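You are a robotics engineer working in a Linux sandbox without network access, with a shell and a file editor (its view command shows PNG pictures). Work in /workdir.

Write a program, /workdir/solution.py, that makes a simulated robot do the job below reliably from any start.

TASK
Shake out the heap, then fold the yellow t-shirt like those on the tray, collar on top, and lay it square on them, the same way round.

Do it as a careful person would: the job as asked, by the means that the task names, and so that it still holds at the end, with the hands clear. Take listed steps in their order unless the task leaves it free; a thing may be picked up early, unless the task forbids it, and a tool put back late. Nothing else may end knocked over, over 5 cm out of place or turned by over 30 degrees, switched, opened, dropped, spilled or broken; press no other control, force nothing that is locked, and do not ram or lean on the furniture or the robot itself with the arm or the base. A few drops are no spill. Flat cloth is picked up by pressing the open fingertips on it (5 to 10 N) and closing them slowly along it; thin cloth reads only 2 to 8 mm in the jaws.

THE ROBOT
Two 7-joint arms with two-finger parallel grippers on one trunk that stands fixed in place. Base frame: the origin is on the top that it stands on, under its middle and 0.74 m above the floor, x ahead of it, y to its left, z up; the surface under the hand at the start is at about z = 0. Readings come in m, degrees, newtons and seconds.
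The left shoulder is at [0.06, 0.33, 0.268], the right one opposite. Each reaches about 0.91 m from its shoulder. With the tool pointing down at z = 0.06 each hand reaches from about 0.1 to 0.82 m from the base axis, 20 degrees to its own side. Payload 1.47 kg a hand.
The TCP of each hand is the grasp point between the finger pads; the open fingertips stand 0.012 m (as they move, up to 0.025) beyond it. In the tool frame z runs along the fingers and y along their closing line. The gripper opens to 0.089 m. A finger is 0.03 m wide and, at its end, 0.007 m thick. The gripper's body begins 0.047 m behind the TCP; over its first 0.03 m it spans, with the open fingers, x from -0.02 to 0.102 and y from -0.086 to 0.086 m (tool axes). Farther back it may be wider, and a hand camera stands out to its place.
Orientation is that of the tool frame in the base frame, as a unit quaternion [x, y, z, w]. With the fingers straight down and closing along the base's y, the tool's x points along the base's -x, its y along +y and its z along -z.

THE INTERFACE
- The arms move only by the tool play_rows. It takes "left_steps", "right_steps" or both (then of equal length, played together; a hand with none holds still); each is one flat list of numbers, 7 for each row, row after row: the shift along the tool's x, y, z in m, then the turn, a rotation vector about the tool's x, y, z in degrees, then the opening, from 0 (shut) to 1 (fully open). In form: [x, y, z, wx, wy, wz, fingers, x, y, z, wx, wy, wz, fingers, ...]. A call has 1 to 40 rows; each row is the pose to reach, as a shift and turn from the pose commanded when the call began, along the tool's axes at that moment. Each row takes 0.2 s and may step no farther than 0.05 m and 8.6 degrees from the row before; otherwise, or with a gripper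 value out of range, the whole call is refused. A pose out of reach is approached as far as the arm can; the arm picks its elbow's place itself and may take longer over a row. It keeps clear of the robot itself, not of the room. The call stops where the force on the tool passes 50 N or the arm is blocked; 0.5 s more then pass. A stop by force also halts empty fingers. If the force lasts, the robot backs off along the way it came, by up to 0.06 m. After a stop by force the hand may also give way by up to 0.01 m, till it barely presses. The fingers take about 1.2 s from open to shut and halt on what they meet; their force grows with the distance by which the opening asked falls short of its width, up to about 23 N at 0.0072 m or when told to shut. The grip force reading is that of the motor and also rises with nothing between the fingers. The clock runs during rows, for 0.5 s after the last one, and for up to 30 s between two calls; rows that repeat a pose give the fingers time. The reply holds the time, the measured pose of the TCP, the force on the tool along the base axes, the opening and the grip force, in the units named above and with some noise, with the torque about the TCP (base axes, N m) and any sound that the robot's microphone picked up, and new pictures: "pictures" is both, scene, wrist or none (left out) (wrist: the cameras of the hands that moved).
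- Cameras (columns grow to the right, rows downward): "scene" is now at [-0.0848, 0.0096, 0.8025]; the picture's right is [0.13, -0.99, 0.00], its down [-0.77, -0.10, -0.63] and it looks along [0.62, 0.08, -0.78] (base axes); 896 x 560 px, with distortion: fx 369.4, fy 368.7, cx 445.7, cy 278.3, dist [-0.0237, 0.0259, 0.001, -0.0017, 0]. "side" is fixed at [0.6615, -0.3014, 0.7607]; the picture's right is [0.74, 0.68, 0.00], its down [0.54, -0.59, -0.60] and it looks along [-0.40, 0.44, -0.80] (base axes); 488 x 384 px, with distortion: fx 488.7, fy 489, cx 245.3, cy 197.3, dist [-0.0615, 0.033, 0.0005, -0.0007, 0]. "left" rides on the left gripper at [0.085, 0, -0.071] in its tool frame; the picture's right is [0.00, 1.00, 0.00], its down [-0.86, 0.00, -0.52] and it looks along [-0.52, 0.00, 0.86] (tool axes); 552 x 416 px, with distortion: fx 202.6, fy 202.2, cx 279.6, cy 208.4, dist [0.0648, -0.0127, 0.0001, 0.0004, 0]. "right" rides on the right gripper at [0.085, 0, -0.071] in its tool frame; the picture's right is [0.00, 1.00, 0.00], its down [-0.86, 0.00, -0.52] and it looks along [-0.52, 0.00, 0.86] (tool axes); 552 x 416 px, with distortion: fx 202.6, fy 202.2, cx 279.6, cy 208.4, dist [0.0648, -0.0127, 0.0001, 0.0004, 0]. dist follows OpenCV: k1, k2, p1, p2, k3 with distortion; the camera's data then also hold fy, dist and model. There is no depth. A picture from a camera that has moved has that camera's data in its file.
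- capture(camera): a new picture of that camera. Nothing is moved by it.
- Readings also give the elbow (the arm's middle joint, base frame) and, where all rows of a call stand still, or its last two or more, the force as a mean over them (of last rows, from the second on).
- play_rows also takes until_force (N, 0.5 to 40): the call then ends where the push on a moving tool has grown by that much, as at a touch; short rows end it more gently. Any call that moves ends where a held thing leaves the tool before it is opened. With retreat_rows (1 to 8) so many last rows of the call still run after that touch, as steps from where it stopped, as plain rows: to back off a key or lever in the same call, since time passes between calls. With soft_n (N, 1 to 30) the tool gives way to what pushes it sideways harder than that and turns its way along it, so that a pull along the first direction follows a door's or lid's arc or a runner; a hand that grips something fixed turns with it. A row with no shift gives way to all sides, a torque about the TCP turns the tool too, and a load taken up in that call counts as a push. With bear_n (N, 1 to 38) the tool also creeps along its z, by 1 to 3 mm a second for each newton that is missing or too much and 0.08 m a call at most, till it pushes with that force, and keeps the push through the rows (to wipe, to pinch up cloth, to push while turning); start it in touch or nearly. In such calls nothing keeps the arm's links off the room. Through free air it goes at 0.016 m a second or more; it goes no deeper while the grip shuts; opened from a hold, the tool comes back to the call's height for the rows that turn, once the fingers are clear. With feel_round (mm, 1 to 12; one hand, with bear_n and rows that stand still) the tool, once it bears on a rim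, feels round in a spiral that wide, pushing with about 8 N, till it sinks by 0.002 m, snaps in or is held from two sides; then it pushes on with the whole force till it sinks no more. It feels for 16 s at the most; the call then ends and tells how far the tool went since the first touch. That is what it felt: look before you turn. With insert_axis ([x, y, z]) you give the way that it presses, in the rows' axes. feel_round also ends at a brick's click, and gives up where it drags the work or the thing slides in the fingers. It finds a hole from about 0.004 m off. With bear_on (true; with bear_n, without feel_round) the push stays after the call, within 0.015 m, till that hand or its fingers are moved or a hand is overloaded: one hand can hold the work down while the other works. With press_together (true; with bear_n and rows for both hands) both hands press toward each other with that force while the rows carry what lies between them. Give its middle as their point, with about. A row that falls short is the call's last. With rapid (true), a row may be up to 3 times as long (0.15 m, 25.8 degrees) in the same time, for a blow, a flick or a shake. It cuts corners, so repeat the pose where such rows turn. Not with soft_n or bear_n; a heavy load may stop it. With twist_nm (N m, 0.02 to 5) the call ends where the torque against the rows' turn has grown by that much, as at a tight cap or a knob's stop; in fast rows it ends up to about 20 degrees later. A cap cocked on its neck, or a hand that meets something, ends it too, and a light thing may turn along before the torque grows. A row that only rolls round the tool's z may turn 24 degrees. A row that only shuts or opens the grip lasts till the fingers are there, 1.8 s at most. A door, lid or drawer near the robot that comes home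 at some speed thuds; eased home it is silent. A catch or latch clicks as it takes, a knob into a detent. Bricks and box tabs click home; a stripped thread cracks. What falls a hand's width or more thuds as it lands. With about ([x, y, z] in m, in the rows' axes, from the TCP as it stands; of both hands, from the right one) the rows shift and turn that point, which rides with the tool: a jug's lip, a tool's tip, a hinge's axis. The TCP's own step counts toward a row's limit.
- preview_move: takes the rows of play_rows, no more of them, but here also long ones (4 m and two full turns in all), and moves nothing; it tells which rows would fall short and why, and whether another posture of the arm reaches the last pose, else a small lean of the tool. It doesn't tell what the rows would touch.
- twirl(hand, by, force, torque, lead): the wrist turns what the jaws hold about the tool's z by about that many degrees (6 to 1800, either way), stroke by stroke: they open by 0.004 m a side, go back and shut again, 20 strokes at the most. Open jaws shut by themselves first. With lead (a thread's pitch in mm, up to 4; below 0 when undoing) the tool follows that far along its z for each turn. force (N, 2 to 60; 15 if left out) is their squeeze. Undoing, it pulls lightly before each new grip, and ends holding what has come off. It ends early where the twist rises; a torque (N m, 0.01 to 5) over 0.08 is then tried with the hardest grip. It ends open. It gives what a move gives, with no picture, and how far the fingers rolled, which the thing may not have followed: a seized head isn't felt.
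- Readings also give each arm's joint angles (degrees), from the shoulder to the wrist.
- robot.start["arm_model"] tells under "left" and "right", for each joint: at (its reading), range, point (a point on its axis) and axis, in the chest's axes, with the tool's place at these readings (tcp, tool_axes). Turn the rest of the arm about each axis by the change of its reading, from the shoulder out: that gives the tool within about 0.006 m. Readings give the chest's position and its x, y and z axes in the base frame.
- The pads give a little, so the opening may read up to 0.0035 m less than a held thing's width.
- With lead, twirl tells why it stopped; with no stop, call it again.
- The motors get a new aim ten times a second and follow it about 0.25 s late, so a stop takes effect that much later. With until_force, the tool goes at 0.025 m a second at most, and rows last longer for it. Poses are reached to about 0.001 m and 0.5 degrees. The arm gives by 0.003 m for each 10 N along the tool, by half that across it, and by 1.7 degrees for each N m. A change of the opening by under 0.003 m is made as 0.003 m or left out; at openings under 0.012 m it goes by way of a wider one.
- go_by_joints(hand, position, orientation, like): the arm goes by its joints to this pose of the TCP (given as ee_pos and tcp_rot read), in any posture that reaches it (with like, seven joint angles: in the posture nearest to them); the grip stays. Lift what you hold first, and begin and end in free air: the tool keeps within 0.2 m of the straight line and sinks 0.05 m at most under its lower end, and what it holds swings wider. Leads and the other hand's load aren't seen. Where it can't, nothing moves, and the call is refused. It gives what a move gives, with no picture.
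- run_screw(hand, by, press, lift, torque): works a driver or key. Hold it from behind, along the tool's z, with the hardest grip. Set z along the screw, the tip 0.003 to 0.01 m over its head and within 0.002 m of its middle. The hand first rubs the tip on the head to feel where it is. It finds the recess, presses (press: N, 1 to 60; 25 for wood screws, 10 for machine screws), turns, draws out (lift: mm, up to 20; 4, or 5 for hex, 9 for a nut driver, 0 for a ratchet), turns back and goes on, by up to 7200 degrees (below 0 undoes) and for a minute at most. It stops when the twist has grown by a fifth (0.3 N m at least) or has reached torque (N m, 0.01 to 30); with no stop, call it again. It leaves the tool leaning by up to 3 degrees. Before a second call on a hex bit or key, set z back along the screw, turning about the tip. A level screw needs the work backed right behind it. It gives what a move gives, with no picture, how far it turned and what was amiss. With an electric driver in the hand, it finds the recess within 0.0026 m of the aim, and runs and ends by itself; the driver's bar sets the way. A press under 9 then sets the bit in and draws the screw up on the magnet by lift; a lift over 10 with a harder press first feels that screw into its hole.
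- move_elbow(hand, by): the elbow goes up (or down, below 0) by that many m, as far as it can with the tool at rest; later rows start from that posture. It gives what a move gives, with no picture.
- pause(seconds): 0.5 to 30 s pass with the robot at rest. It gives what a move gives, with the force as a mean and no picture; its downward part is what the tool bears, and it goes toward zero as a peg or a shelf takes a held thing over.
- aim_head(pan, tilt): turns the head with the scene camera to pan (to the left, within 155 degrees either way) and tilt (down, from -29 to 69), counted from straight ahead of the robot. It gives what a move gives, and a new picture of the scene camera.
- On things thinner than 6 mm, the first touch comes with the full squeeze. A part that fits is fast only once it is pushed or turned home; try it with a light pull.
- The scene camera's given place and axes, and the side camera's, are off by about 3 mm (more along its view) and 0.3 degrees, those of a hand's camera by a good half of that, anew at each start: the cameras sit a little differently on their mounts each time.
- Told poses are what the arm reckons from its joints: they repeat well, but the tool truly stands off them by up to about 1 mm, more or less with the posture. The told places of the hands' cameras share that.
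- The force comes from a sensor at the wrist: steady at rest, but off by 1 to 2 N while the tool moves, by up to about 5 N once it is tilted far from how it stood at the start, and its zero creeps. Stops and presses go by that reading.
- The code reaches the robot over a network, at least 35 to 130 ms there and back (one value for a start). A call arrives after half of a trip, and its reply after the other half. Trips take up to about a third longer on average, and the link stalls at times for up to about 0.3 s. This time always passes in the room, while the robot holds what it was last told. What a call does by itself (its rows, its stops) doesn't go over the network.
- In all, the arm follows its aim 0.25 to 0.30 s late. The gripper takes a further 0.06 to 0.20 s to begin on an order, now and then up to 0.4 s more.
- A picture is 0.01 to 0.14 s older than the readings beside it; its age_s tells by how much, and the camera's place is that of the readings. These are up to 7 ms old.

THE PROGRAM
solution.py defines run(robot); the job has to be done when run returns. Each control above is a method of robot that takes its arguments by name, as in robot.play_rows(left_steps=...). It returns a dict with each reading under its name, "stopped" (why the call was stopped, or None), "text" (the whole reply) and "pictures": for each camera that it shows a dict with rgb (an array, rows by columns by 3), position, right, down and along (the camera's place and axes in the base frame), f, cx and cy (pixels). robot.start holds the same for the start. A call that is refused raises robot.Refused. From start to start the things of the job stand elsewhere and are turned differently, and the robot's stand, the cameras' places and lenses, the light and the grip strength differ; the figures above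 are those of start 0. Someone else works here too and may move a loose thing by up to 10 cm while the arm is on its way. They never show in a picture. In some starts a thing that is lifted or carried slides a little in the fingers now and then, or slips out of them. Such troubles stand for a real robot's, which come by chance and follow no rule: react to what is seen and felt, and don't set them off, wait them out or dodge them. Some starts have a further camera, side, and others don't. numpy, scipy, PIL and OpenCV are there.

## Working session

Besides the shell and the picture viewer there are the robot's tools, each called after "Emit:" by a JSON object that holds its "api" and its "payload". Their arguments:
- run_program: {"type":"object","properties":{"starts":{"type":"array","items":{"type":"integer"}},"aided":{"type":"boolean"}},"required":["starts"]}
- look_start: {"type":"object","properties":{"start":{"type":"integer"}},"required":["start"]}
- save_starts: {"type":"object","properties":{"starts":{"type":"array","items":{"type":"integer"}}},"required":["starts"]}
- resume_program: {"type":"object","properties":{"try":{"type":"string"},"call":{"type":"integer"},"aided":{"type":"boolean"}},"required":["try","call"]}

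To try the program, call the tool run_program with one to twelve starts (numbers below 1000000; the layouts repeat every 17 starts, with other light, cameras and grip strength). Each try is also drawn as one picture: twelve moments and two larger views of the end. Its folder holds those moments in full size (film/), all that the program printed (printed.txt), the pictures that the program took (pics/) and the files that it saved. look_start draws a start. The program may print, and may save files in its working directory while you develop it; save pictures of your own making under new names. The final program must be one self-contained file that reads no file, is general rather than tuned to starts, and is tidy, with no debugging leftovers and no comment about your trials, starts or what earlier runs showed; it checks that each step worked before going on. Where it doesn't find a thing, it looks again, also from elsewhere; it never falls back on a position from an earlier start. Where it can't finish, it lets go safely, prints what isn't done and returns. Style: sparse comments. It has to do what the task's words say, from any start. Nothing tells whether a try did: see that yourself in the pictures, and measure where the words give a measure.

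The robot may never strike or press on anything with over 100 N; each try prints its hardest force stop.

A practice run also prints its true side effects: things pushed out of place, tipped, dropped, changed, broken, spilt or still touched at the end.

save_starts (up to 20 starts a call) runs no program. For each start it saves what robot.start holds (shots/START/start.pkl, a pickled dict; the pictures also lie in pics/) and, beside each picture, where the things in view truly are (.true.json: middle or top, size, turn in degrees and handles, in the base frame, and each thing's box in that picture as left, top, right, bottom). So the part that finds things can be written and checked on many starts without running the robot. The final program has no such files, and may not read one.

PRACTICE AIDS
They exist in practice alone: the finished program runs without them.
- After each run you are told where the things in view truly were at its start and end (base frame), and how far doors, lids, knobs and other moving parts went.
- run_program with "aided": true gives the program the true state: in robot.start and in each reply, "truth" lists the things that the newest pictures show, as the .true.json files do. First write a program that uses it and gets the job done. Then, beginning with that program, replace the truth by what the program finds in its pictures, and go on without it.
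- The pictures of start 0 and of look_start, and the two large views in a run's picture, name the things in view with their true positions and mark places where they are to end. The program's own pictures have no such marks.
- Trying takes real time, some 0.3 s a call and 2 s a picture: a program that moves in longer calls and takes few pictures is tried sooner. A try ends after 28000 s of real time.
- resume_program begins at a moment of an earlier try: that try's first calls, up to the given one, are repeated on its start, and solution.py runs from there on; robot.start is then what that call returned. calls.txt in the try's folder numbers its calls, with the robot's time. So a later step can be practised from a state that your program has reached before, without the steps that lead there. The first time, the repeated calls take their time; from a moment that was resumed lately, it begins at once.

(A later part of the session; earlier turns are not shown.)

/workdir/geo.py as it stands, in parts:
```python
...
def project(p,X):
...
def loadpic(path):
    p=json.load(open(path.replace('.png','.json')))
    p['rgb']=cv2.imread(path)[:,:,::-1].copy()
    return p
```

View /workdir/pics/t.png

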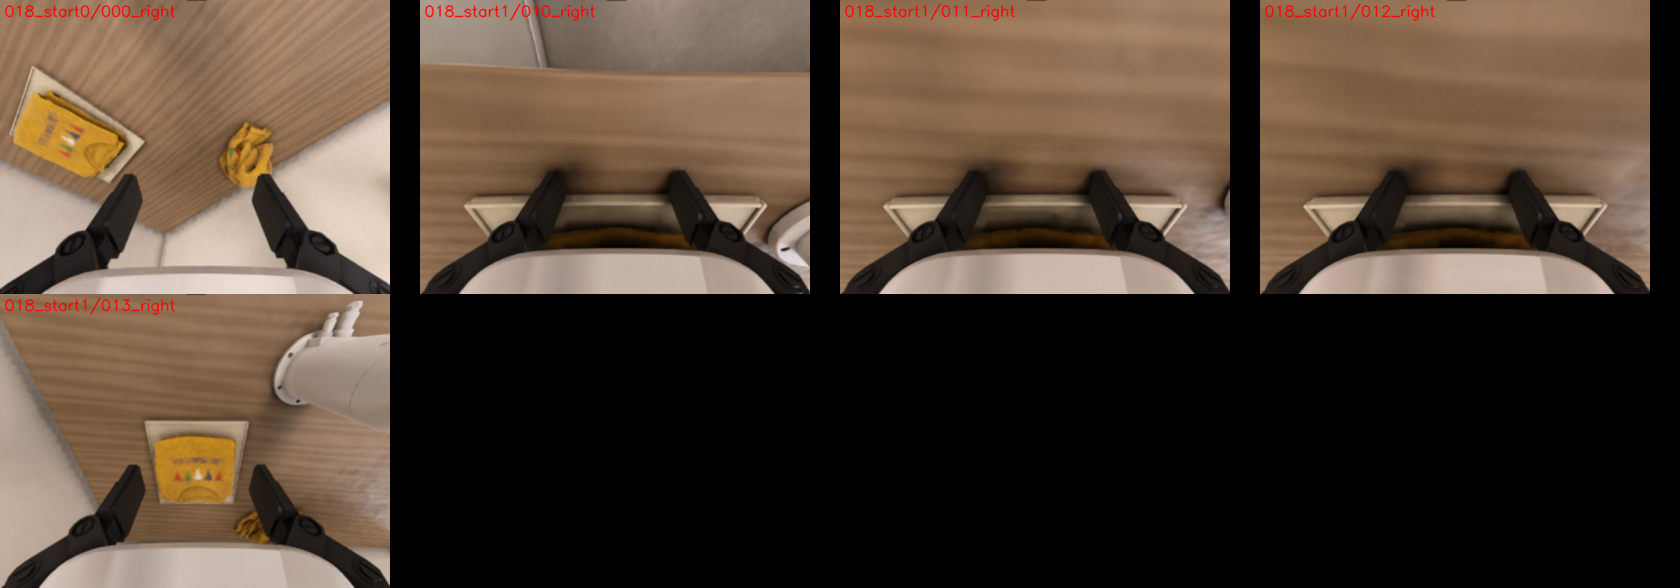

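```bash
cd /workdir; mkdir -p src; cat > src/a_base.py <<'EOF'
"""Shake out a t-shirt, fold it like those on the tray and lay it on them."""
import itertools

import cv2
import numpy as np
from scipy import ndimage, optimize
from scipy.spatial.transform import Rotation

HANDS = ("left", "right")
OTHER = {"left": "right", "right": "left"}
SIDE = {"left": 1, "right": -1}
UP = np.array([0.0, 0.0, 1.0])


class Setback(Exception):
    """A step did not work out; the shirt has to be looked at anew."""


def log(*a): open("log.txt", "a").write(" ".join(str(np.round(x, 3).tolist() if isinstance(x, (np.ndarray, float)) else x) for x in a) + "\n")  # DEV


def norm(v):
    return np.linalg.norm(v, axis=-1)


def dot(a, b):
    return (a * b).sum(-1)


def unit(v):
    return v / np.maximum(norm(v), 1e-9)[..., None]


def heading(degrees):
    return np.stack([np.cos(np.radians(degrees)), np.sin(np.radians(degrees))], -1)


def bearing(v):
    return np.degrees(np.arctan2(v[..., 1], v[..., 0]))


def wrap(degrees):
    return (degrees + 180) % 360 - 180


def at(xy, z):
    xy = np.asarray(xy, float)[..., :2]
    return np.concatenate([xy, np.broadcast_to(z, xy.shape[:-1])[..., None]], -1)


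def turned(points, degrees):
    c, s = heading(degrees)
    return np.asarray(points) @ np.array([[c, s], [-s, c]])


def short_of(value, limit):
    return np.maximum(limit - value, 0)


def segment_distance(points, a, b):
    t = np.clip(dot(points - a, b - a) / dot(b - a, b - a), 0, 1)
    return norm(points - a - t[..., None] * (b - a))
EOF
cat > src/c_arm.py <<'EOF'


# ---------------------------------------------------------------- arm model

UPPER_ARM, FOREARM = (0.293, 0.0525), (0.3425, 0.0775)
WRIST_BACK, WRIST_OUT = 0.247, 0.076
LINK_RADII = np.array([0.058, 0.056, 0.056, 0.058, 0.055, 0.052, 0.044, 0.044, 0.047, 0.047,
                       0.046, 0.044, 0.044, 0.03, 0.03, 0.026, 0.028, 0.016])
HAND_LINKS = slice(10, None)
TCP_FINGERS = -1


def tool_frames(yaw, lean):
    """Tool axes (columns) for a camera bearing and a level vector by which the fingers lean."""
    lean = np.asarray(lean, float)
    yaw = np.broadcast_to(yaw, lean.shape[:-1])
    x = at(heading(yaw), 0)
    upright = np.stack([x, np.cross(-UP, x), np.broadcast_to(-UP, x.shape)], -1)
    tip = Rotation.from_rotvec(np.cross(-UP, at(lean, 0)).reshape(-1, 3), degrees=True)
    return tip.as_matrix().reshape(upright.shape) @ upright


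class Posture:
    """Elbow-up postures of one arm for any number of tool poses."""

    def __init__(self, hand, shoulder, tcp, axes):
        x, y, z = axes[..., 0], axes[..., 1], axes[..., 2]
        upper, fore = np.hypot(*UPPER_ARM), np.hypot(*FOREARM)
        upper_kink, fore_kink = np.arctan2(*UPPER_ARM[::-1]), np.arctan2(*FOREARM[::-1])
        back = tcp - WRIST_BACK * z
        forearm = unit(at(tcp - shoulder, 0))
        for _ in range(6):
            out = unit(forearm - dot(forearm, z)[..., None] * z)
            wrist = back - WRIST_OUT * out
            reach = wrist - shoulder
            ahead = unit(at(reach, 0))
            span = np.clip(norm(reach), 0.08, upper + fore - 1e-3)
            inner = np.arccos((upper ** 2 + fore ** 2 - span ** 2) / (2 * upper * fore))
            pitch = np.arctan2(norm(reach[..., :2]), reach[..., 2]) - np.arccos(
                (upper ** 2 + span ** 2 - fore ** 2) / (2 * upper * span))

            def along(angle):
                return np.sin(angle)[..., None] * ahead + np.cos(angle)[..., None] * UP

            fore_pitch = pitch + np.pi - inner + fore_kink
            forearm = along(fore_pitch)
        elbow = shoulder + upper * along(pitch)
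        across = np.cross(UP, ahead)
        hinge = np.cross(out, z)
        mirror = -SIDE[hand]
        self.joints = np.stack([
            mirror * bearing(ahead), np.degrees(pitch - upper_kink), 0 * pitch,
            np.degrees(fore_pitch - pitch + upper_kink),
            mirror * np.degrees(np.arctan2(dot(np.cross(across, hinge), forearm), dot(across, hinge))),
            np.degrees(np.arccos(np.clip(dot(forearm, z), -1, 1))),
            mirror * np.degrees(np.arctan2(dot(np.cross(out, x), z), dot(out, x)))], -1)
        self.spare = upper + fore - norm(reach)
        self.radius = np.where(dot(ahead, tcp - shoulder) > 0, 1, -1) * norm(reach[..., :2])
        outward = SIDE[hand] * across
        self.links = np.stack([
            shoulder - 0.065 * outward, shoulder + 0.13 * along(pitch - upper_kink) - 0.025 * outward,
            shoulder + 0.22 * along(pitch - upper_kink), elbow, elbow + 0.065 * outward,
            wrist - 0.28 * forearm + 0.03 * outward, wrist - 0.19 * forearm, wrist - 0.11 * forearm,
            wrist - 0.04 * forearm - 0.035 * SIDE[hand] * hinge, wrist,
            back, tcp - 0.185 * z, tcp - 0.125 * z, tcp - 0.07 * z + 0.03 * y, tcp - 0.07 * z - 0.03 * y,
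            tcp + 0.09 * x - 0.08 * z, tcp - 0.05 * x - 0.125 * z, tcp], -2)
EOF
cat > t_arm.py <<'EOF'
exec(open('src/a_base.py').read()+open('src/c_arm.py').read())
from geo import *
import pickle
np.set_printoptions(precision=1,suppress=True)
# check against logged postures
for h,p,yaw,lean,q in [('left',[0.64,0.17,0.55],-90,[45,0],[13,-1,7,85,-17,54,-66]),('right',[0.64,-0.17,0.55],90,[45,0],[18,-1,2,85,-17,54,-66]),('left',[0.152,0.172,0.034],-90,[-25,0],[38,-17,7,171,26,47,-68]),('right',[0.49,0.005,0.15],0,[0,0],[37,19,1,106,0,55,38])]:
    P=Posture(h,np.array([0.06,0.33*SIDE[h],0.268]),np.array(p),tool_frames(yaw,lean)); print(P.joints,q)
def draw(f,poses):
    p=loadpic(f); im=cv2.resize(p['rgb'][:,:,::-1],None,fx=1.5,fy=1.5)
    for h,(t,yaw,lean) in poses.items():
        P=Posture(h,np.array([0.06,0.33*SIDE[h],0.268]),np.array(t),tool_frames(yaw,lean))
        for c,r in zip(P.links,LINK_RADII):
            v=unit(c-p['position']); e1=unit(np.cross(v,UP)); e2=np.cross(v,e1); a=np.linspace(0,6.3,30)[:,None]
            uv=project(p,c+r*(np.cos(a)*e1+np.sin(a)*e2))*1.5
            if (abs(uv)<5000).all(): cv2.polylines(im,[uv.astype(np.int32)],True,(0,0,255),1)
    return im
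a=draw('runs/016_start103/pics/100_scene.png',{'left':([0.322,-0.12,0.29],180,[0,0]),'right':([0.493,-0.12,0.29],0,[0,0])})
b=draw('runs/016_start103/pics/103_side.png',{'left':([0.322,0.125,0.04],180,[0,0]),'right':([0.493,0.125,0.04],0,[0,0])})
c=draw('runs/016_start103/pics/101_side.png',{'left':([0.322,-0.12,0.29],180,[0,0]),'right':([0.493,-0.12,0.29],0,[0,0])})
r=np.vstack([b,c]); r=cv2.resize(r,None,fx=a.shape[0]/r.shape[0],fy=a.shape[0]/r.shape[0])
cv2.imwrite('pics/t.png',np.hstack([a,r]))
EOF
python3 t_arm.py
```

```text
[ 19.8  -1.1   0.   85.  -17.2  54.2 -65.4] [13, -1, 7, 85, -17, 54, -66]
[ 19.8  -1.1   0.   85.  -17.2  54.2 -65.4] [18, -1, 2, 85, -17, 54, -66]
[ 43.6 -16.3  -0.  171.1  23.8  46.4 -66.1] [38, -17, 7, 171, 26, 47, -68]
[ 37.9  18.7   0.  106.1   0.   55.2  37.9] [37, 19, 1, 106, 0, 55, 38]
```

View /workdir/pics/t.png

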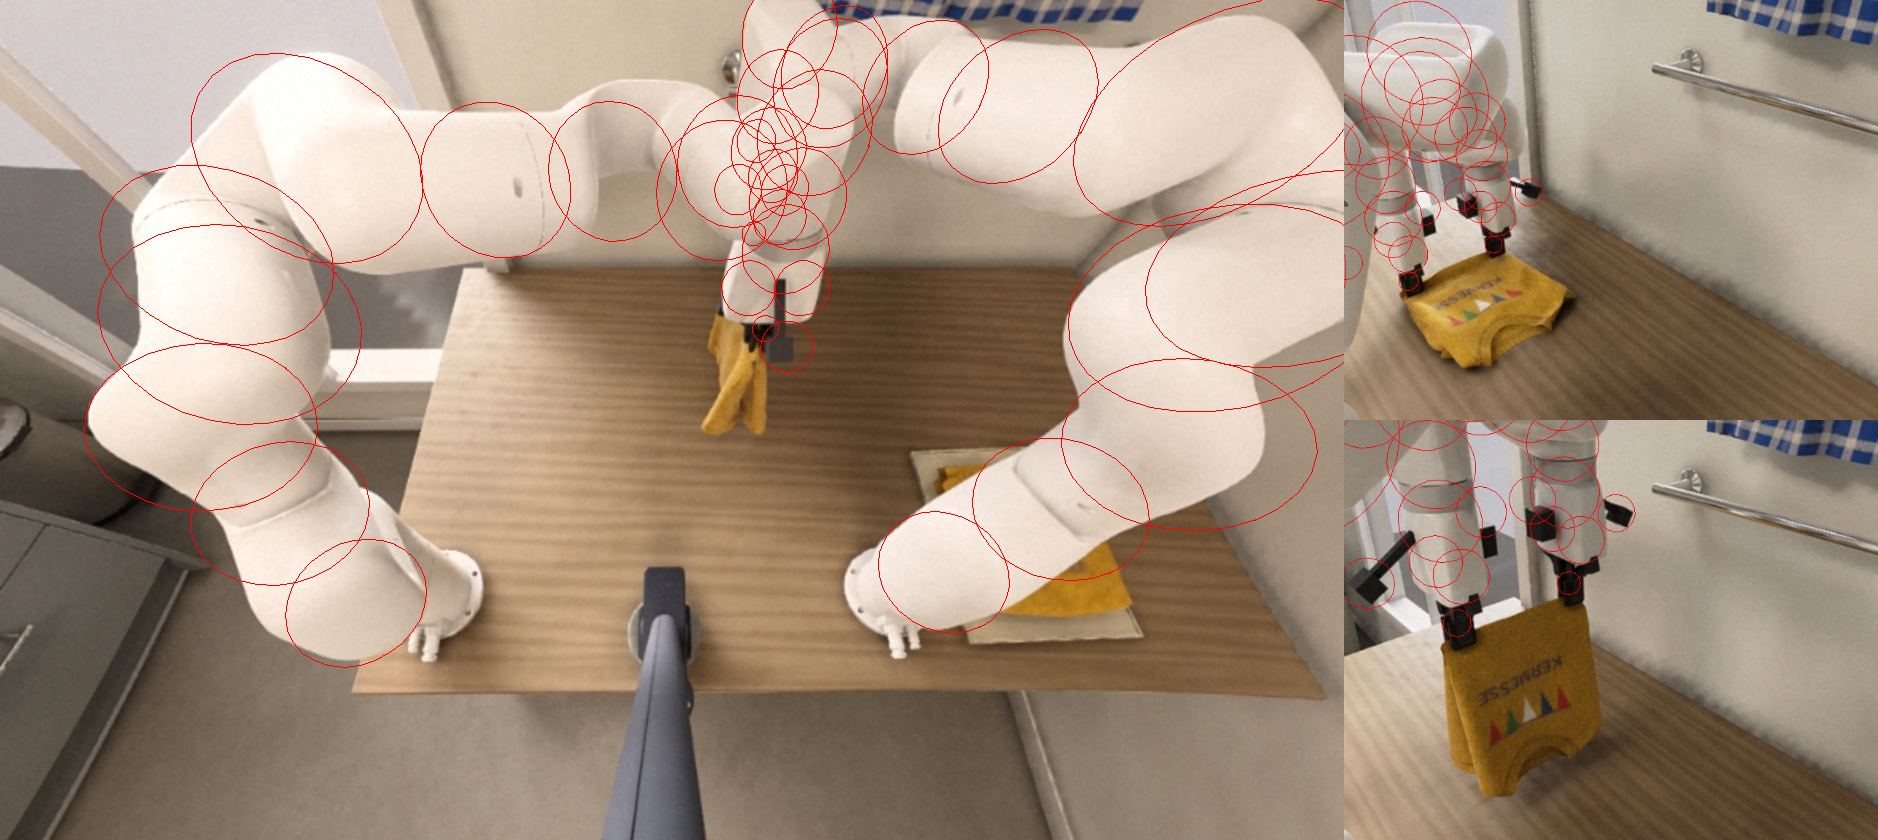

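```bash
cd /workdir && ls && cat src/a_base.py src/c_arm.py
```

```text
__pycache__
geo.py
kin.py
lib.py
mont.py
pics
room.py
runs
shots
show.py
solution.py
src
start0
t_arm.py
"""Shake out a t-shirt, fold it like those on the tray and lay it on them."""
import itertools

import cv2
import numpy as np
from scipy import ndimage, optimize
from scipy.spatial.transform import Rotation

HANDS = ("left", "right")
OTHER = {"left": "right", "right": "left"}
SIDE = {"left": 1, "right": -1}
UP = np.array([0.0, 0.0, 1.0])


class Setback(Exception):
    """A step did not work out; the shirt has to be looked at anew."""


def log(*a): open("log.txt", "a").write(" ".join(str(np.round(x, 3).tolist() if isinstance(x, (np.ndarray, float)) else x) for x in a) + "\n")  # DEV


def norm(v):
    return np.linalg.norm(v, axis=-1)


def dot(a, b):
    return (a * b).sum(-1)


def unit(v):
    return v / np.maximum(norm(v), 1e-9)[..., None]


def heading(degrees):
    return np.stack([np.cos(np.radians(degrees)), np.sin(np.radians(degrees))], -1)


def bearing(v):
    return np.degrees(np.arctan2(v[..., 1], v[..., 0]))


def wrap(degrees):
    return (degrees + 180) % 360 - 180


def at(xy, z):
    xy = np.asarray(xy, float)[..., :2]
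    return np.concatenate([xy, np.broadcast_to(z, xy.shape[:-1])[..., None]], -1)


def turned(points, degrees):
    c, s = heading(degrees)
    return np.asarray(points) @ np.array([[c, s], [-s, c]])


def short_of(value, limit):
    return np.maximum(limit - value, 0)


def segment_distance(points, a, b):
    t = np.clip(dot(points - a, b - a) / dot(b - a, b - a), 0, 1)
    return norm(points - a - t[..., None] * (b - a))


# ---------------------------------------------------------------- arm model

UPPER_ARM, FOREARM = (0.293, 0.0525), (0.3425, 0.0775)
WRIST_BACK, WRIST_OUT = 0.247, 0.076
LINK_RADII = np.array([0.058, 0.056, 0.056, 0.058, 0.055, 0.052, 0.044, 0.044, 0.047, 0.047,
                       0.046, 0.044, 0.044, 0.03, 0.03, 0.026, 0.028, 0.016])
HAND_LINKS = slice(10, None)
TCP_FINGERS = -1


def tool_frames(yaw, lean):
    """Tool axes (columns) for a camera bearing and a level vector by which the fingers lean."""
    lean = np.asarray(lean, float)
    yaw = np.broadcast_to(yaw, lean.shape[:-1])
    x = at(heading(yaw), 0)
    upright = np.stack([x, np.cross(-UP, x), np.broadcast_to(-UP, x.shape)], -1)
    tip = Rotation.from_rotvec(np.cross(-UP, at(lean, 0)).reshape(-1, 3), degrees=True)
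    return tip.as_matrix().reshape(upright.shape) @ upright


class Posture:
    """Elbow-up postures of one arm for any number of tool poses."""

    def __init__(self, hand, shoulder, tcp, axes):
        x, y, z = axes[..., 0], axes[..., 1], axes[..., 2]
        upper, fore = np.hypot(*UPPER_ARM), np.hypot(*FOREARM)
        upper_kink, fore_kink = np.arctan2(*UPPER_ARM[::-1]), np.arctan2(*FOREARM[::-1])
        back = tcp - WRIST_BACK * z
        forearm = unit(at(tcp - shoulder, 0))
        for _ in range(6):
            out = unit(forearm - dot(forearm, z)[..., None] * z)
            wrist = back - WRIST_OUT * out
            reach = wrist - shoulder
            ahead = unit(at(reach, 0))
            span = np.clip(norm(reach), 0.08, upper + fore - 1e-3)
            inner = np.arccos((upper ** 2 + fore ** 2 - span ** 2) / (2 * upper * fore))
            pitch = np.arctan2(norm(reach[..., :2]), reach[..., 2]) - np.arccos(
                (upper ** 2 + span ** 2 - fore ** 2) / (2 * upper * span))

            def along(angle):
                return np.sin(angle)[..., None] * ahead + np.cos(angle)[..., None] * UP

            fore_pitch = pitch + np.pi - inner + fore_kink
            forearm = along(fore_pitch)
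        elbow = shoulder + upper * along(pitch)
        across = np.cross(UP, ahead)
        hinge = np.cross(out, z)
        mirror = -SIDE[hand]
        self.joints = np.stack([
            mirror * bearing(ahead), np.degrees(pitch - upper_kink), 0 * pitch,
            np.degrees(fore_pitch - pitch + upper_kink),
            mirror * np.degrees(np.arctan2(dot(np.cross(across, hinge), forearm), dot(across, hinge))),
            np.degrees(np.arccos(np.clip(dot(forearm, z), -1, 1))),
            mirror * np.degrees(np.arctan2(dot(np.cross(out, x), z), dot(out, x)))], -1)
        self.spare = upper + fore - norm(reach)
        self.radius = np.where(dot(ahead, tcp - shoulder) > 0, 1, -1) * norm(reach[..., :2])
        outward = SIDE[hand] * across
        self.links = np.stack([
            shoulder - 0.065 * outward, shoulder + 0.13 * along(pitch - upper_kink) - 0.025 * outward,
            shoulder + 0.22 * along(pitch - upper_kink), elbow, elbow + 0.065 * outward,
            wrist - 0.28 * forearm + 0.03 * outward, wrist - 0.19 * forearm, wrist - 0.11 * forearm,
            wrist - 0.04 * forearm - 0.035 * SIDE[hand] * hinge, wrist,
            back, tcp - 0.185 * z, tcp - 0.125 * z, tcp - 0.07 * z + 0.03 * y, tcp - 0.07 * z - 0.03 * y,
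            tcp + 0.09 * x - 0.08 * z, tcp - 0.05 * x - 0.125 * z, tcp], -2)
```

```bash
cd /workdir && cat lib.py geo.py room.py show.py mont.py
```

```text
import time, os
import numpy as np, cv2
from scipy.spatial.transform import Rotation as Rot, Slerp
from geo import *
H=('left','right')
def down(yaw=0.0, tilt=0.0):
    """camera toward -x at yaw 0; tilt>0 points the fingers toward +x (camera below)"""
    return Rot.from_euler('z', yaw, degrees=True) * Rot.from_euler('y', -tilt, degrees=True) * Rot.from_quat([0, 1, 0, 0])

LOG=[]
def log(*a):
    with open('log.txt','a') as f: print(*a,file=f)
def startno(): return int(os.getcwd().split('start')[-1].split('_')[0])
class Bot:
    def __init__(s, robot):
        s.r = robot
        s.last = robot.start
        s.pos, s.rot, s.grip = {}, {}, {}
        for h in H:
            s.sync(h)
            w=s.last[h + '_gripper_width']
            s.grip[h] = float(np.clip(w / 0.0887, 0, 1)) if s.last[h+'_gripper_force']<10 else 0.
        s.t0=time.time()
    def sync(s, h):
        s.pos[h] = np.array(s.last[h + '_ee_pos'], float)
        s.rot[h] = Rot.from_quat(s.last[h + '_tcp_rot'])
    def rows(s, seq, **kw):
        """seq: list of {hand:(p,R,g)}"""
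        pics=kw.pop('pictures',None)
        for k in range(0,len(seq),40):
            part=seq[k:k+40]; a={}
            for h in part[0]:
                inv=s.rot[h].inv(); r=[]
                for q in part:
                    p,R,g=q[h]
                    r+=[float(v) for v in np.r_[inv.apply(p-s.pos[h]),(inv*R).as_rotvec(degrees=True),g]]
                a[h+'_steps']=r
            if pics and k+40>=len(seq): a['pictures']=pics
            s.last=s.r.play_rows(**a,**kw)
            for h in part[0]:
                s.pos[h],s.rot[h],s.grip[h]=part[-1][h]
                err=np.linalg.norm(s.pos[h]-s.last[h+'_ee_pos']); ea=np.degrees((s.rot[h].inv()*Rot.from_quat(s.last[h+'_tcp_rot'])).magnitude())
                log(f"  {h} t={s.last['t']} real={time.time()-s.t0:.0f} p={s.last[h+'_ee_pos']} err={err:.3f}/{ea:.0f} F={s.last[h+'_force']} w={s.last[h+'_gripper_width']} q={[round(v) for v in s.last[h+'_joint angles']]} {(s.last['stopped'] or '')[:70]}")
                s.sync(h)
                if err>0.04 and 'until_force' not in kw: raise SystemExit('short')
            if s.last['stopped']: break
        return s.last
    def go(s, *ways, step=0.045, hold=0, turn=8, **kw):
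        """each way: {hand: dict(p=,r=,g=)} with optional 'step','hold'"""
        hands=[h for h in H if any(h in w for w in ways)]
        cur={h:(s.pos[h],s.rot[h],s.grip[h]) for h in hands}
        seq=[]
        for w in ways:
            tg={}
            n=w.get('n',1)
            for h in hands:
                d=w.get(h,{})
                tg[h]=(np.array(d.get('p',cur[h][0]),float),d.get('r',cur[h][1]),d.get('g',cur[h][2]))
                n=max(n,np.ceil(np.linalg.norm(tg[h][0]-cur[h][0])/w.get('step',step)-1e-9),np.ceil(np.degrees((cur[h][1].inv()*tg[h][1]).magnitude())/turn-1e-9))
            n=int(n)
            for i in list(range(1,n+1))+[n]*w.get('hold',0):
                f=i/n
                seq.append({h:(cur[h][0]+f*(tg[h][0]-cur[h][0]),cur[h][1]*Rot.from_rotvec(f*(cur[h][1].inv()*tg[h][1]).as_rotvec()),
                   cur[h][2]+f*(tg[h][2]-cur[h][2]) if w.get('ramp') else tg[h][2]) for h in hands})
            cur=tg
        seq+=[seq[-1]]*hold
        return s.rows(seq,**kw)
    def move(s,h,p=None,r=None,g=None,**kw):
        d={k:v for k,v in dict(p=p,r=r,g=g).items() if v is not None}
        return s.go({h:d},**kw)
    def shirt(s,rep=None):
        for t in (rep or s.last).get('truth') or []:
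            if t['name']=='yellow t-shirt':
                log('   truth',t['own_corners'],'neck',t['neck'],'open',t['lies_open'],'top',t['top_z'])
                return t

BASE={'left':np.array([0.06,0.33]),'right':np.array([0.06,-0.33])}
def azim(h,p):
    d=np.array(p[:2])-BASE[h]; return np.degrees(np.arctan2(d[1],d[0]))
def tool(az,tilt=0,roll=0):
    return Rot.from_euler('z',az,degrees=True)*Rot.from_euler('y',-tilt,degrees=True)*Rot.from_quat([1,0,0,0])*Rot.from_euler('z',roll,degrees=True)
def rad(h,p,tilt=0,roll=0): return tool(azim(h,p),tilt,roll)
def ik(h,p,R):
    """elbow-up posture, tool in the arm's vertical plane"""
    p=np.array(p,float); az=azim(h,p); e=np.array([np.cos(np.radians(az)),np.sin(np.radians(az)),0])
    M=R.as_matrix(); z=M[:,2]; tilt=np.arctan2(z@e,-z[2])
    r=np.hypot(*(p[:2]-BASE[h]))
    wr=r-0.247*np.sin(tilt)-0.076*np.cos(tilt); wz=p[2]+0.247*np.cos(tilt)-0.076*np.sin(tilt)-0.268
    a,b=np.hypot(0.293,0.0525),np.hypot(0.3425,0.0775); d=min(np.hypot(wr,wz),a+b-1e-3)
    al=np.arccos((a*a+d*d-b*b)/(2*a*d)); be=np.arccos((a*a+b*b-d*d)/(2*a*b))
    up=np.arctan2(wr,wz)-al
    q2=up-np.arctan2(0.0525,0.293); fo=up+np.pi-be
    q4=fo+np.arctan2(0.0775,0.3425)-q2
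    q6=np.pi-tilt-q2-q4
    rel=(tool(az,np.degrees(tilt)).inv()*R).as_rotvec(degrees=True)[2]
    sg=1 if h=='right' else -1
    return [sg*az,np.degrees(q2),0,np.degrees(q4),0,np.degrees(q6),sg*rel]
def jump(b,h,p,R):
    q=[float(v) for v in ik(h,p,R)]
    b.last=b.r.go_by_joints(hand=h,position=[float(v) for v in p],orientation=[float(v) for v in R.as_quat()],like=q)
    b.sync(h); log('  jump',h,np.round(q),b.last[h+'_joint angles'],b.last['t'],b.last['stopped'])

RES=0.002; X1,Y1,X0,Y0=0.9,0.5,-0.1,-0.6
def yellow(rgb):
    f=cv2.GaussianBlur(rgb.astype(np.float32),(0,0),0.8); r,g,bl=f[...,0],f[...,1],f[...,2]
    return ((g-bl)>0.5*(g+8))&(r>g*0.95)&(g>0.45*r)
def px2xy(rc): 
    rc=np.asarray(rc,float); return np.stack([X1-rc[...,0]*RES,Y1-rc[...,1]*RES],-1)
def look(b,name,near,z=0.005):
    p=b.r.capture(camera='scene'); b.last['truth']=p.get('truth'); b.shirt(p); p=p['pictures']['scene']
    o=ortho(p,X0,X1,Y0,Y1,RES,z); m=yellow(o).astype(np.uint8)
    m=cv2.morphologyEx(m,cv2.MORPH_OPEN,np.ones((3,3)))
    n,l,st,c=cv2.connectedComponentsWithStats(m)
    ks=[k for k in range(1,n) if st[k,4]>1500]
    k=min(ks,key=lambda k:np.linalg.norm(px2xy(c[k][::-1])-near))
    cv2.imwrite(name+'.png',o[:,:,::-1])
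    return px2xy(np.argwhere(l==k))

PARK={'left':[0.25,0.28,0.35],'right':[0.3,-0.36,0.35]}
def park(h): return dict(p=PARK[h],r=rad(h,PARK[h]),g=1)
def near_roll(h,p,close_dir):
    a=(close_dir-90-azim(h,p)+90)%180-90
    return tool(azim(h,p)+a)
def unit(v): v=np.array(v,float); return v/np.linalg.norm(v)
def ang(v): return np.degrees(np.arctan2(v[1],v[0]))
def pinch2(b,T,w=0.5,n=7,z0=0.034,pics=None):
    b.go({h:dict(p=[p[0],p[1],0.13],r=near_roll(h,p,cd),g=w) for h,(p,cd) in T.items()},{h:dict(p=[p[0],p[1],z0]) for h,(p,cd) in T.items()})
    b.go({**{h:{} for h in T},'n':3},{**{h:dict(g=0) for h in T},'n':2,'ramp':True},bear_n=n,**({'pictures':pics} if pics else {}))
def both(c,d,z,yaw=0,**kw):
    e=np.array([-np.sin(np.radians(yaw)),np.cos(np.radians(yaw))])*d/2
    return {'left':dict(p=[*(c+e),z]),'right':dict(p=[*(c-e),z]),**kw}
def tl(R0,c,d,z,tilt,**kw):
    w=both(np.array(c,float),d,z,**kw)
    for h in H: w[h]['r']=Rot.from_euler('y',-tilt,degrees=True)*R0[h]
    return w
RIN={'left':tool(-90),'right':tool(90)}
def gap(b): return np.linalg.norm(b.pos['left']-b.pos['right'])
def letgo(b,hands=H,g=0.4):
    b.go({h:dict(g=g) for h in hands})
    b.go({h:dict(p=b.pos[h]+[0,0,0.1]) for h in hands},{h:park(h) for h in hands})

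def pair(c,d,z,yaw,tilt=0,R0=RIN,**kw):
    w=both(np.array(c,float),d,z,yaw,**kw)
    for h in H: w[h]['r']=Rot.from_euler('z',yaw,degrees=True)*Rot.from_euler('y',-tilt,degrees=True)*R0[h]
    return w
def squeeze(b,hands=H,n=7): b.go({**{h:{} for h in hands},'n':3},{**{h:dict(g=0) for h in hands},'n':2,'ramp':True},bear_n=n)
import numpy as np,cv2,pickle,json
def project(p,X):
    X=np.asarray(X,float)
    d=X-np.array(p['position'])
    z=d@np.array(p['along']); zz=np.maximum(z,1e-3)
    x=d@np.array(p['right'])/zz; y=d@np.array(p['down'])/zz
    k1,k2,p1,p2,k3=p['dist']
    r2=x*x+y*y; r2c=np.minimum(r2,3.5)
    s=1+k1*r2c+k2*r2c**2+k3*r2c**3
    u=x*s+2*p1*x*y+p2*(r2+2*x*x); v=y*s+p1*(r2+2*y*y)+2*p2*x*y
    u=np.where((z>0.01)&(r2<3.5),u*p['f']+p['cx'],-1e4); v=v*p['fy']+p['cy']
    return np.stack([u,v],-1)
def ortho(p,x0=-0.5,x1=1.1,y0=-1.1,y1=0.7,res=0.003,z=0.0):
    xs=np.arange(x1,x0,-res); ys=np.arange(y1,y0,-res)
    X,Y=np.meshgrid(xs,ys,indexing='ij')
    uv=project(p,np.stack([X,Y,np.full_like(X,z)],-1)).astype(np.float32)
    return cv2.remap(p['rgb'],uv[...,0],uv[...,1],cv2.INTER_CUBIC)
def ray(p,uv):
    uv=np.asarray(uv,float).reshape(-1,1,2)
    K=np.array([[p['f'],0,p['cx']],[0,p['fy'],p['cy']],[0,0,1]])
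    n=cv2.undistortPointsIter(uv,K,np.array(p['dist'],float),None,None,(3,50,1e-9)).reshape(-1,2)
    return n[:,:1]*np.array(p['right'])+n[:,1:]*np.array(p['down'])+np.array(p['along'])
def onplane(p,uv,z=0):
    r=ray(p,uv); o=np.array(p['position'])
    return o+r*((z-o[2])/r[:,2:3])
def loadpic(path):
    p=json.load(open(path.replace('.png','.json')))
    p['rgb']=cv2.imread(path)[:,:,::-1].copy()
    return p
import numpy as np,cv2
from geo import *
def warmth(rgb):
    f=cv2.GaussianBlur(rgb.astype(np.float32),(0,0),1.2)+4
    return np.log(f[...,0]/f[...,2])
def sample(p,img,X):
    uv=project(p,X).astype(np.float32)
    return cv2.remap(img,uv[...,0],uv[...,1],cv2.INTER_LINEAR,borderValue=np.nan)
def edge_scores(p,w,angle):
    a=np.radians(angle); n=np.array([np.cos(a),np.sin(a),0]); t=np.array([-n[1],n[0],0])
    ds=np.arange(0.0,1.2,0.004); ts=np.arange(-1.1,1.1,0.01)
    s=sample(p,w,ds[:,None,None]*n+ts[None,:,None]*t)
    step=np.minimum(s[:-6]-s[6:],np.minimum(s[2:-4]-s[4:-2],0.15)*2)
    sc=np.nan_to_num(np.clip(step,-0.1,0.3)).sum(1)*0.01
    return ds[3:-3],sc
def find_table(p):
    w=warmth(p['rgb'])
    def best(a):
        d,s=edge_scores(p,w,a); k=np.argmax(s*(d>0.25)); return s[k],d[k]
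    a=max(np.arange(-60,91,1.5),key=lambda a:best(a)[0])
    a=max(a+np.arange(-1.5,1.6,0.25),key=lambda a:best(a)[0])
    out=[]
    for k in range(4):
        d,s=edge_scores(p,w,a-90*k); j=np.argmax(s*(d>0.05)); out.append((round(d[j],3),round(s[j],2)))
    return a,out
if __name__=='__main__':
    import os
    for L in range(17):
        for i in sorted(int(s) for s in os.listdir('shots')):
            if i%17==L:
                d=pickle.load(open(f'shots/{i}/start.pkl','rb')); a,o=find_table(d['pictures']['scene'])
                print(i,a,*[f'{x:.3f}/{s:.2f}' for x,s in o],end=' | ')
        print()
import sys,glob
from geo import *
def top(f,x0=0.05,x1=0.7,y0=-0.35,y1=0.35,res=0.00125,z=0.005):
    o=ortho(loadpic(f),x0,x1,y0,y1,res,z)[:,:,::-1].copy()
    for x in np.arange(np.ceil(x0*10),x1*10)/10:
        r=int((x1-x)/res); cv2.putText(o,f'{x:.1f}',(0,r+4),0,0.4,(0,0,0),1)
        for y in np.arange(np.ceil(y0*10),y1*10)/10:
            c=int((y1-y)/res); cv2.circle(o,(c,r),1,(255,0,0),-1); cv2.putText(o,f'{y:.1f}',(c-12,10),0,0.4,(0,0,0),1)
    return o
if __name__=='__main__':
    ims=[top(f) if 'scene' in f else cv2.imread(f) for f in sys.argv[1:]]
    h=520; ims=[cv2.resize(i,(int(i.shape[1]*h/i.shape[0]),h)) for i in ims]
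    cv2.imwrite('pics/t.png',np.hstack(ims))
import sys,cv2,numpy as np,glob,os
def mont(files,out='pics/t.png',cols=3,w=600):
    ims=[]
    for f in files:
        im=cv2.imread(f) if isinstance(f,str) else f
        h=int(w*0.7); s=min(w/im.shape[1],h/im.shape[0]); r=cv2.resize(im,None,fx=s,fy=s,interpolation=cv2.INTER_AREA if s<1 else cv2.INTER_CUBIC)
        c=np.zeros((h,w,3),np.uint8); c[:r.shape[0],:r.shape[1]]=r[:h,:w]
        if isinstance(f,str): cv2.putText(c,f.replace('runs/','').replace('pics/','').replace('.png',''),(4,16),0,0.5,(0,0,255),1,cv2.LINE_AA)
        ims.append(c)
    while len(ims)%cols: ims.append(np.zeros_like(ims[0]))
    cv2.imwrite(out,np.vstack([np.hstack(ims[i:i+cols]) for i in range(0,len(ims),cols)]))
if __name__=='__main__':
    mont(sys.argv[3:],cols=int(sys.argv[1]),w=int(sys.argv[2]))
```

```bash
cd /workdir && ls runs && ls runs/016_start103 runs/016_start103/pics | head -80 && cat shots/0/pics/000_scene.true.json | head -100; python3 mont.py 3 500 shots/{0,1,4,5,8,10}/pics/000_scene.png
```

```text
002_start0
003_start0
003_start1
003_start10
003_start16
004_start1
004_start103
004_start120
004_start137
004_start154
004_start171
004_start18
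004_start188
004_start35
004_start52
004_start69
004_start86
005_start1
005_start103
005_start120
005_start18
005_start35
005_start52
005_start69
005_start86
009_start103
010_start103
011_start103
012_start103
013_start103
014_start103
015_start103
016_start103
017_start103
018_start0
018_start1
018_start14
018_start17
runs/016_start103:
calls.txt
film
film.png
log.txt
o1.png
o2.png
pics
printed.txt
solution.py

runs/016_start103/pics:
094_side.json
094_side.png
100_scene.json
100_scene.png
101_side.json
101_side.png
103_side.json
103_side.png
107_scene.json
107_scene.png
108_side.json
108_side.png
112_side.json
112_side.png
113_scene.json
113_scene.png
114_side.json
114_side.png
118_scene.json
118_scene.png
{"time_s": 0.0, "things": [{"name": "yellow t-shirt", "centre": [0.56, 0.013, 0.038], "corners": [[0.438, -0.003, 0.009], [0.644, -0.041, 0.007], [0.684, 0.031, 0.007], [0.471, 0.084, 0.009]], "top_z": 0.135, "own_corners": [[0.63, 0.061, 0.002], [0.575, -0.01, 0.002], [0.48, 0.076, 0.001], [0.653, -0.003, 0.001]], "lies_open": 0.17, "neck": [0.454, -0.002, 0.001], "box": [439, 242, 502, 315]}]}
```

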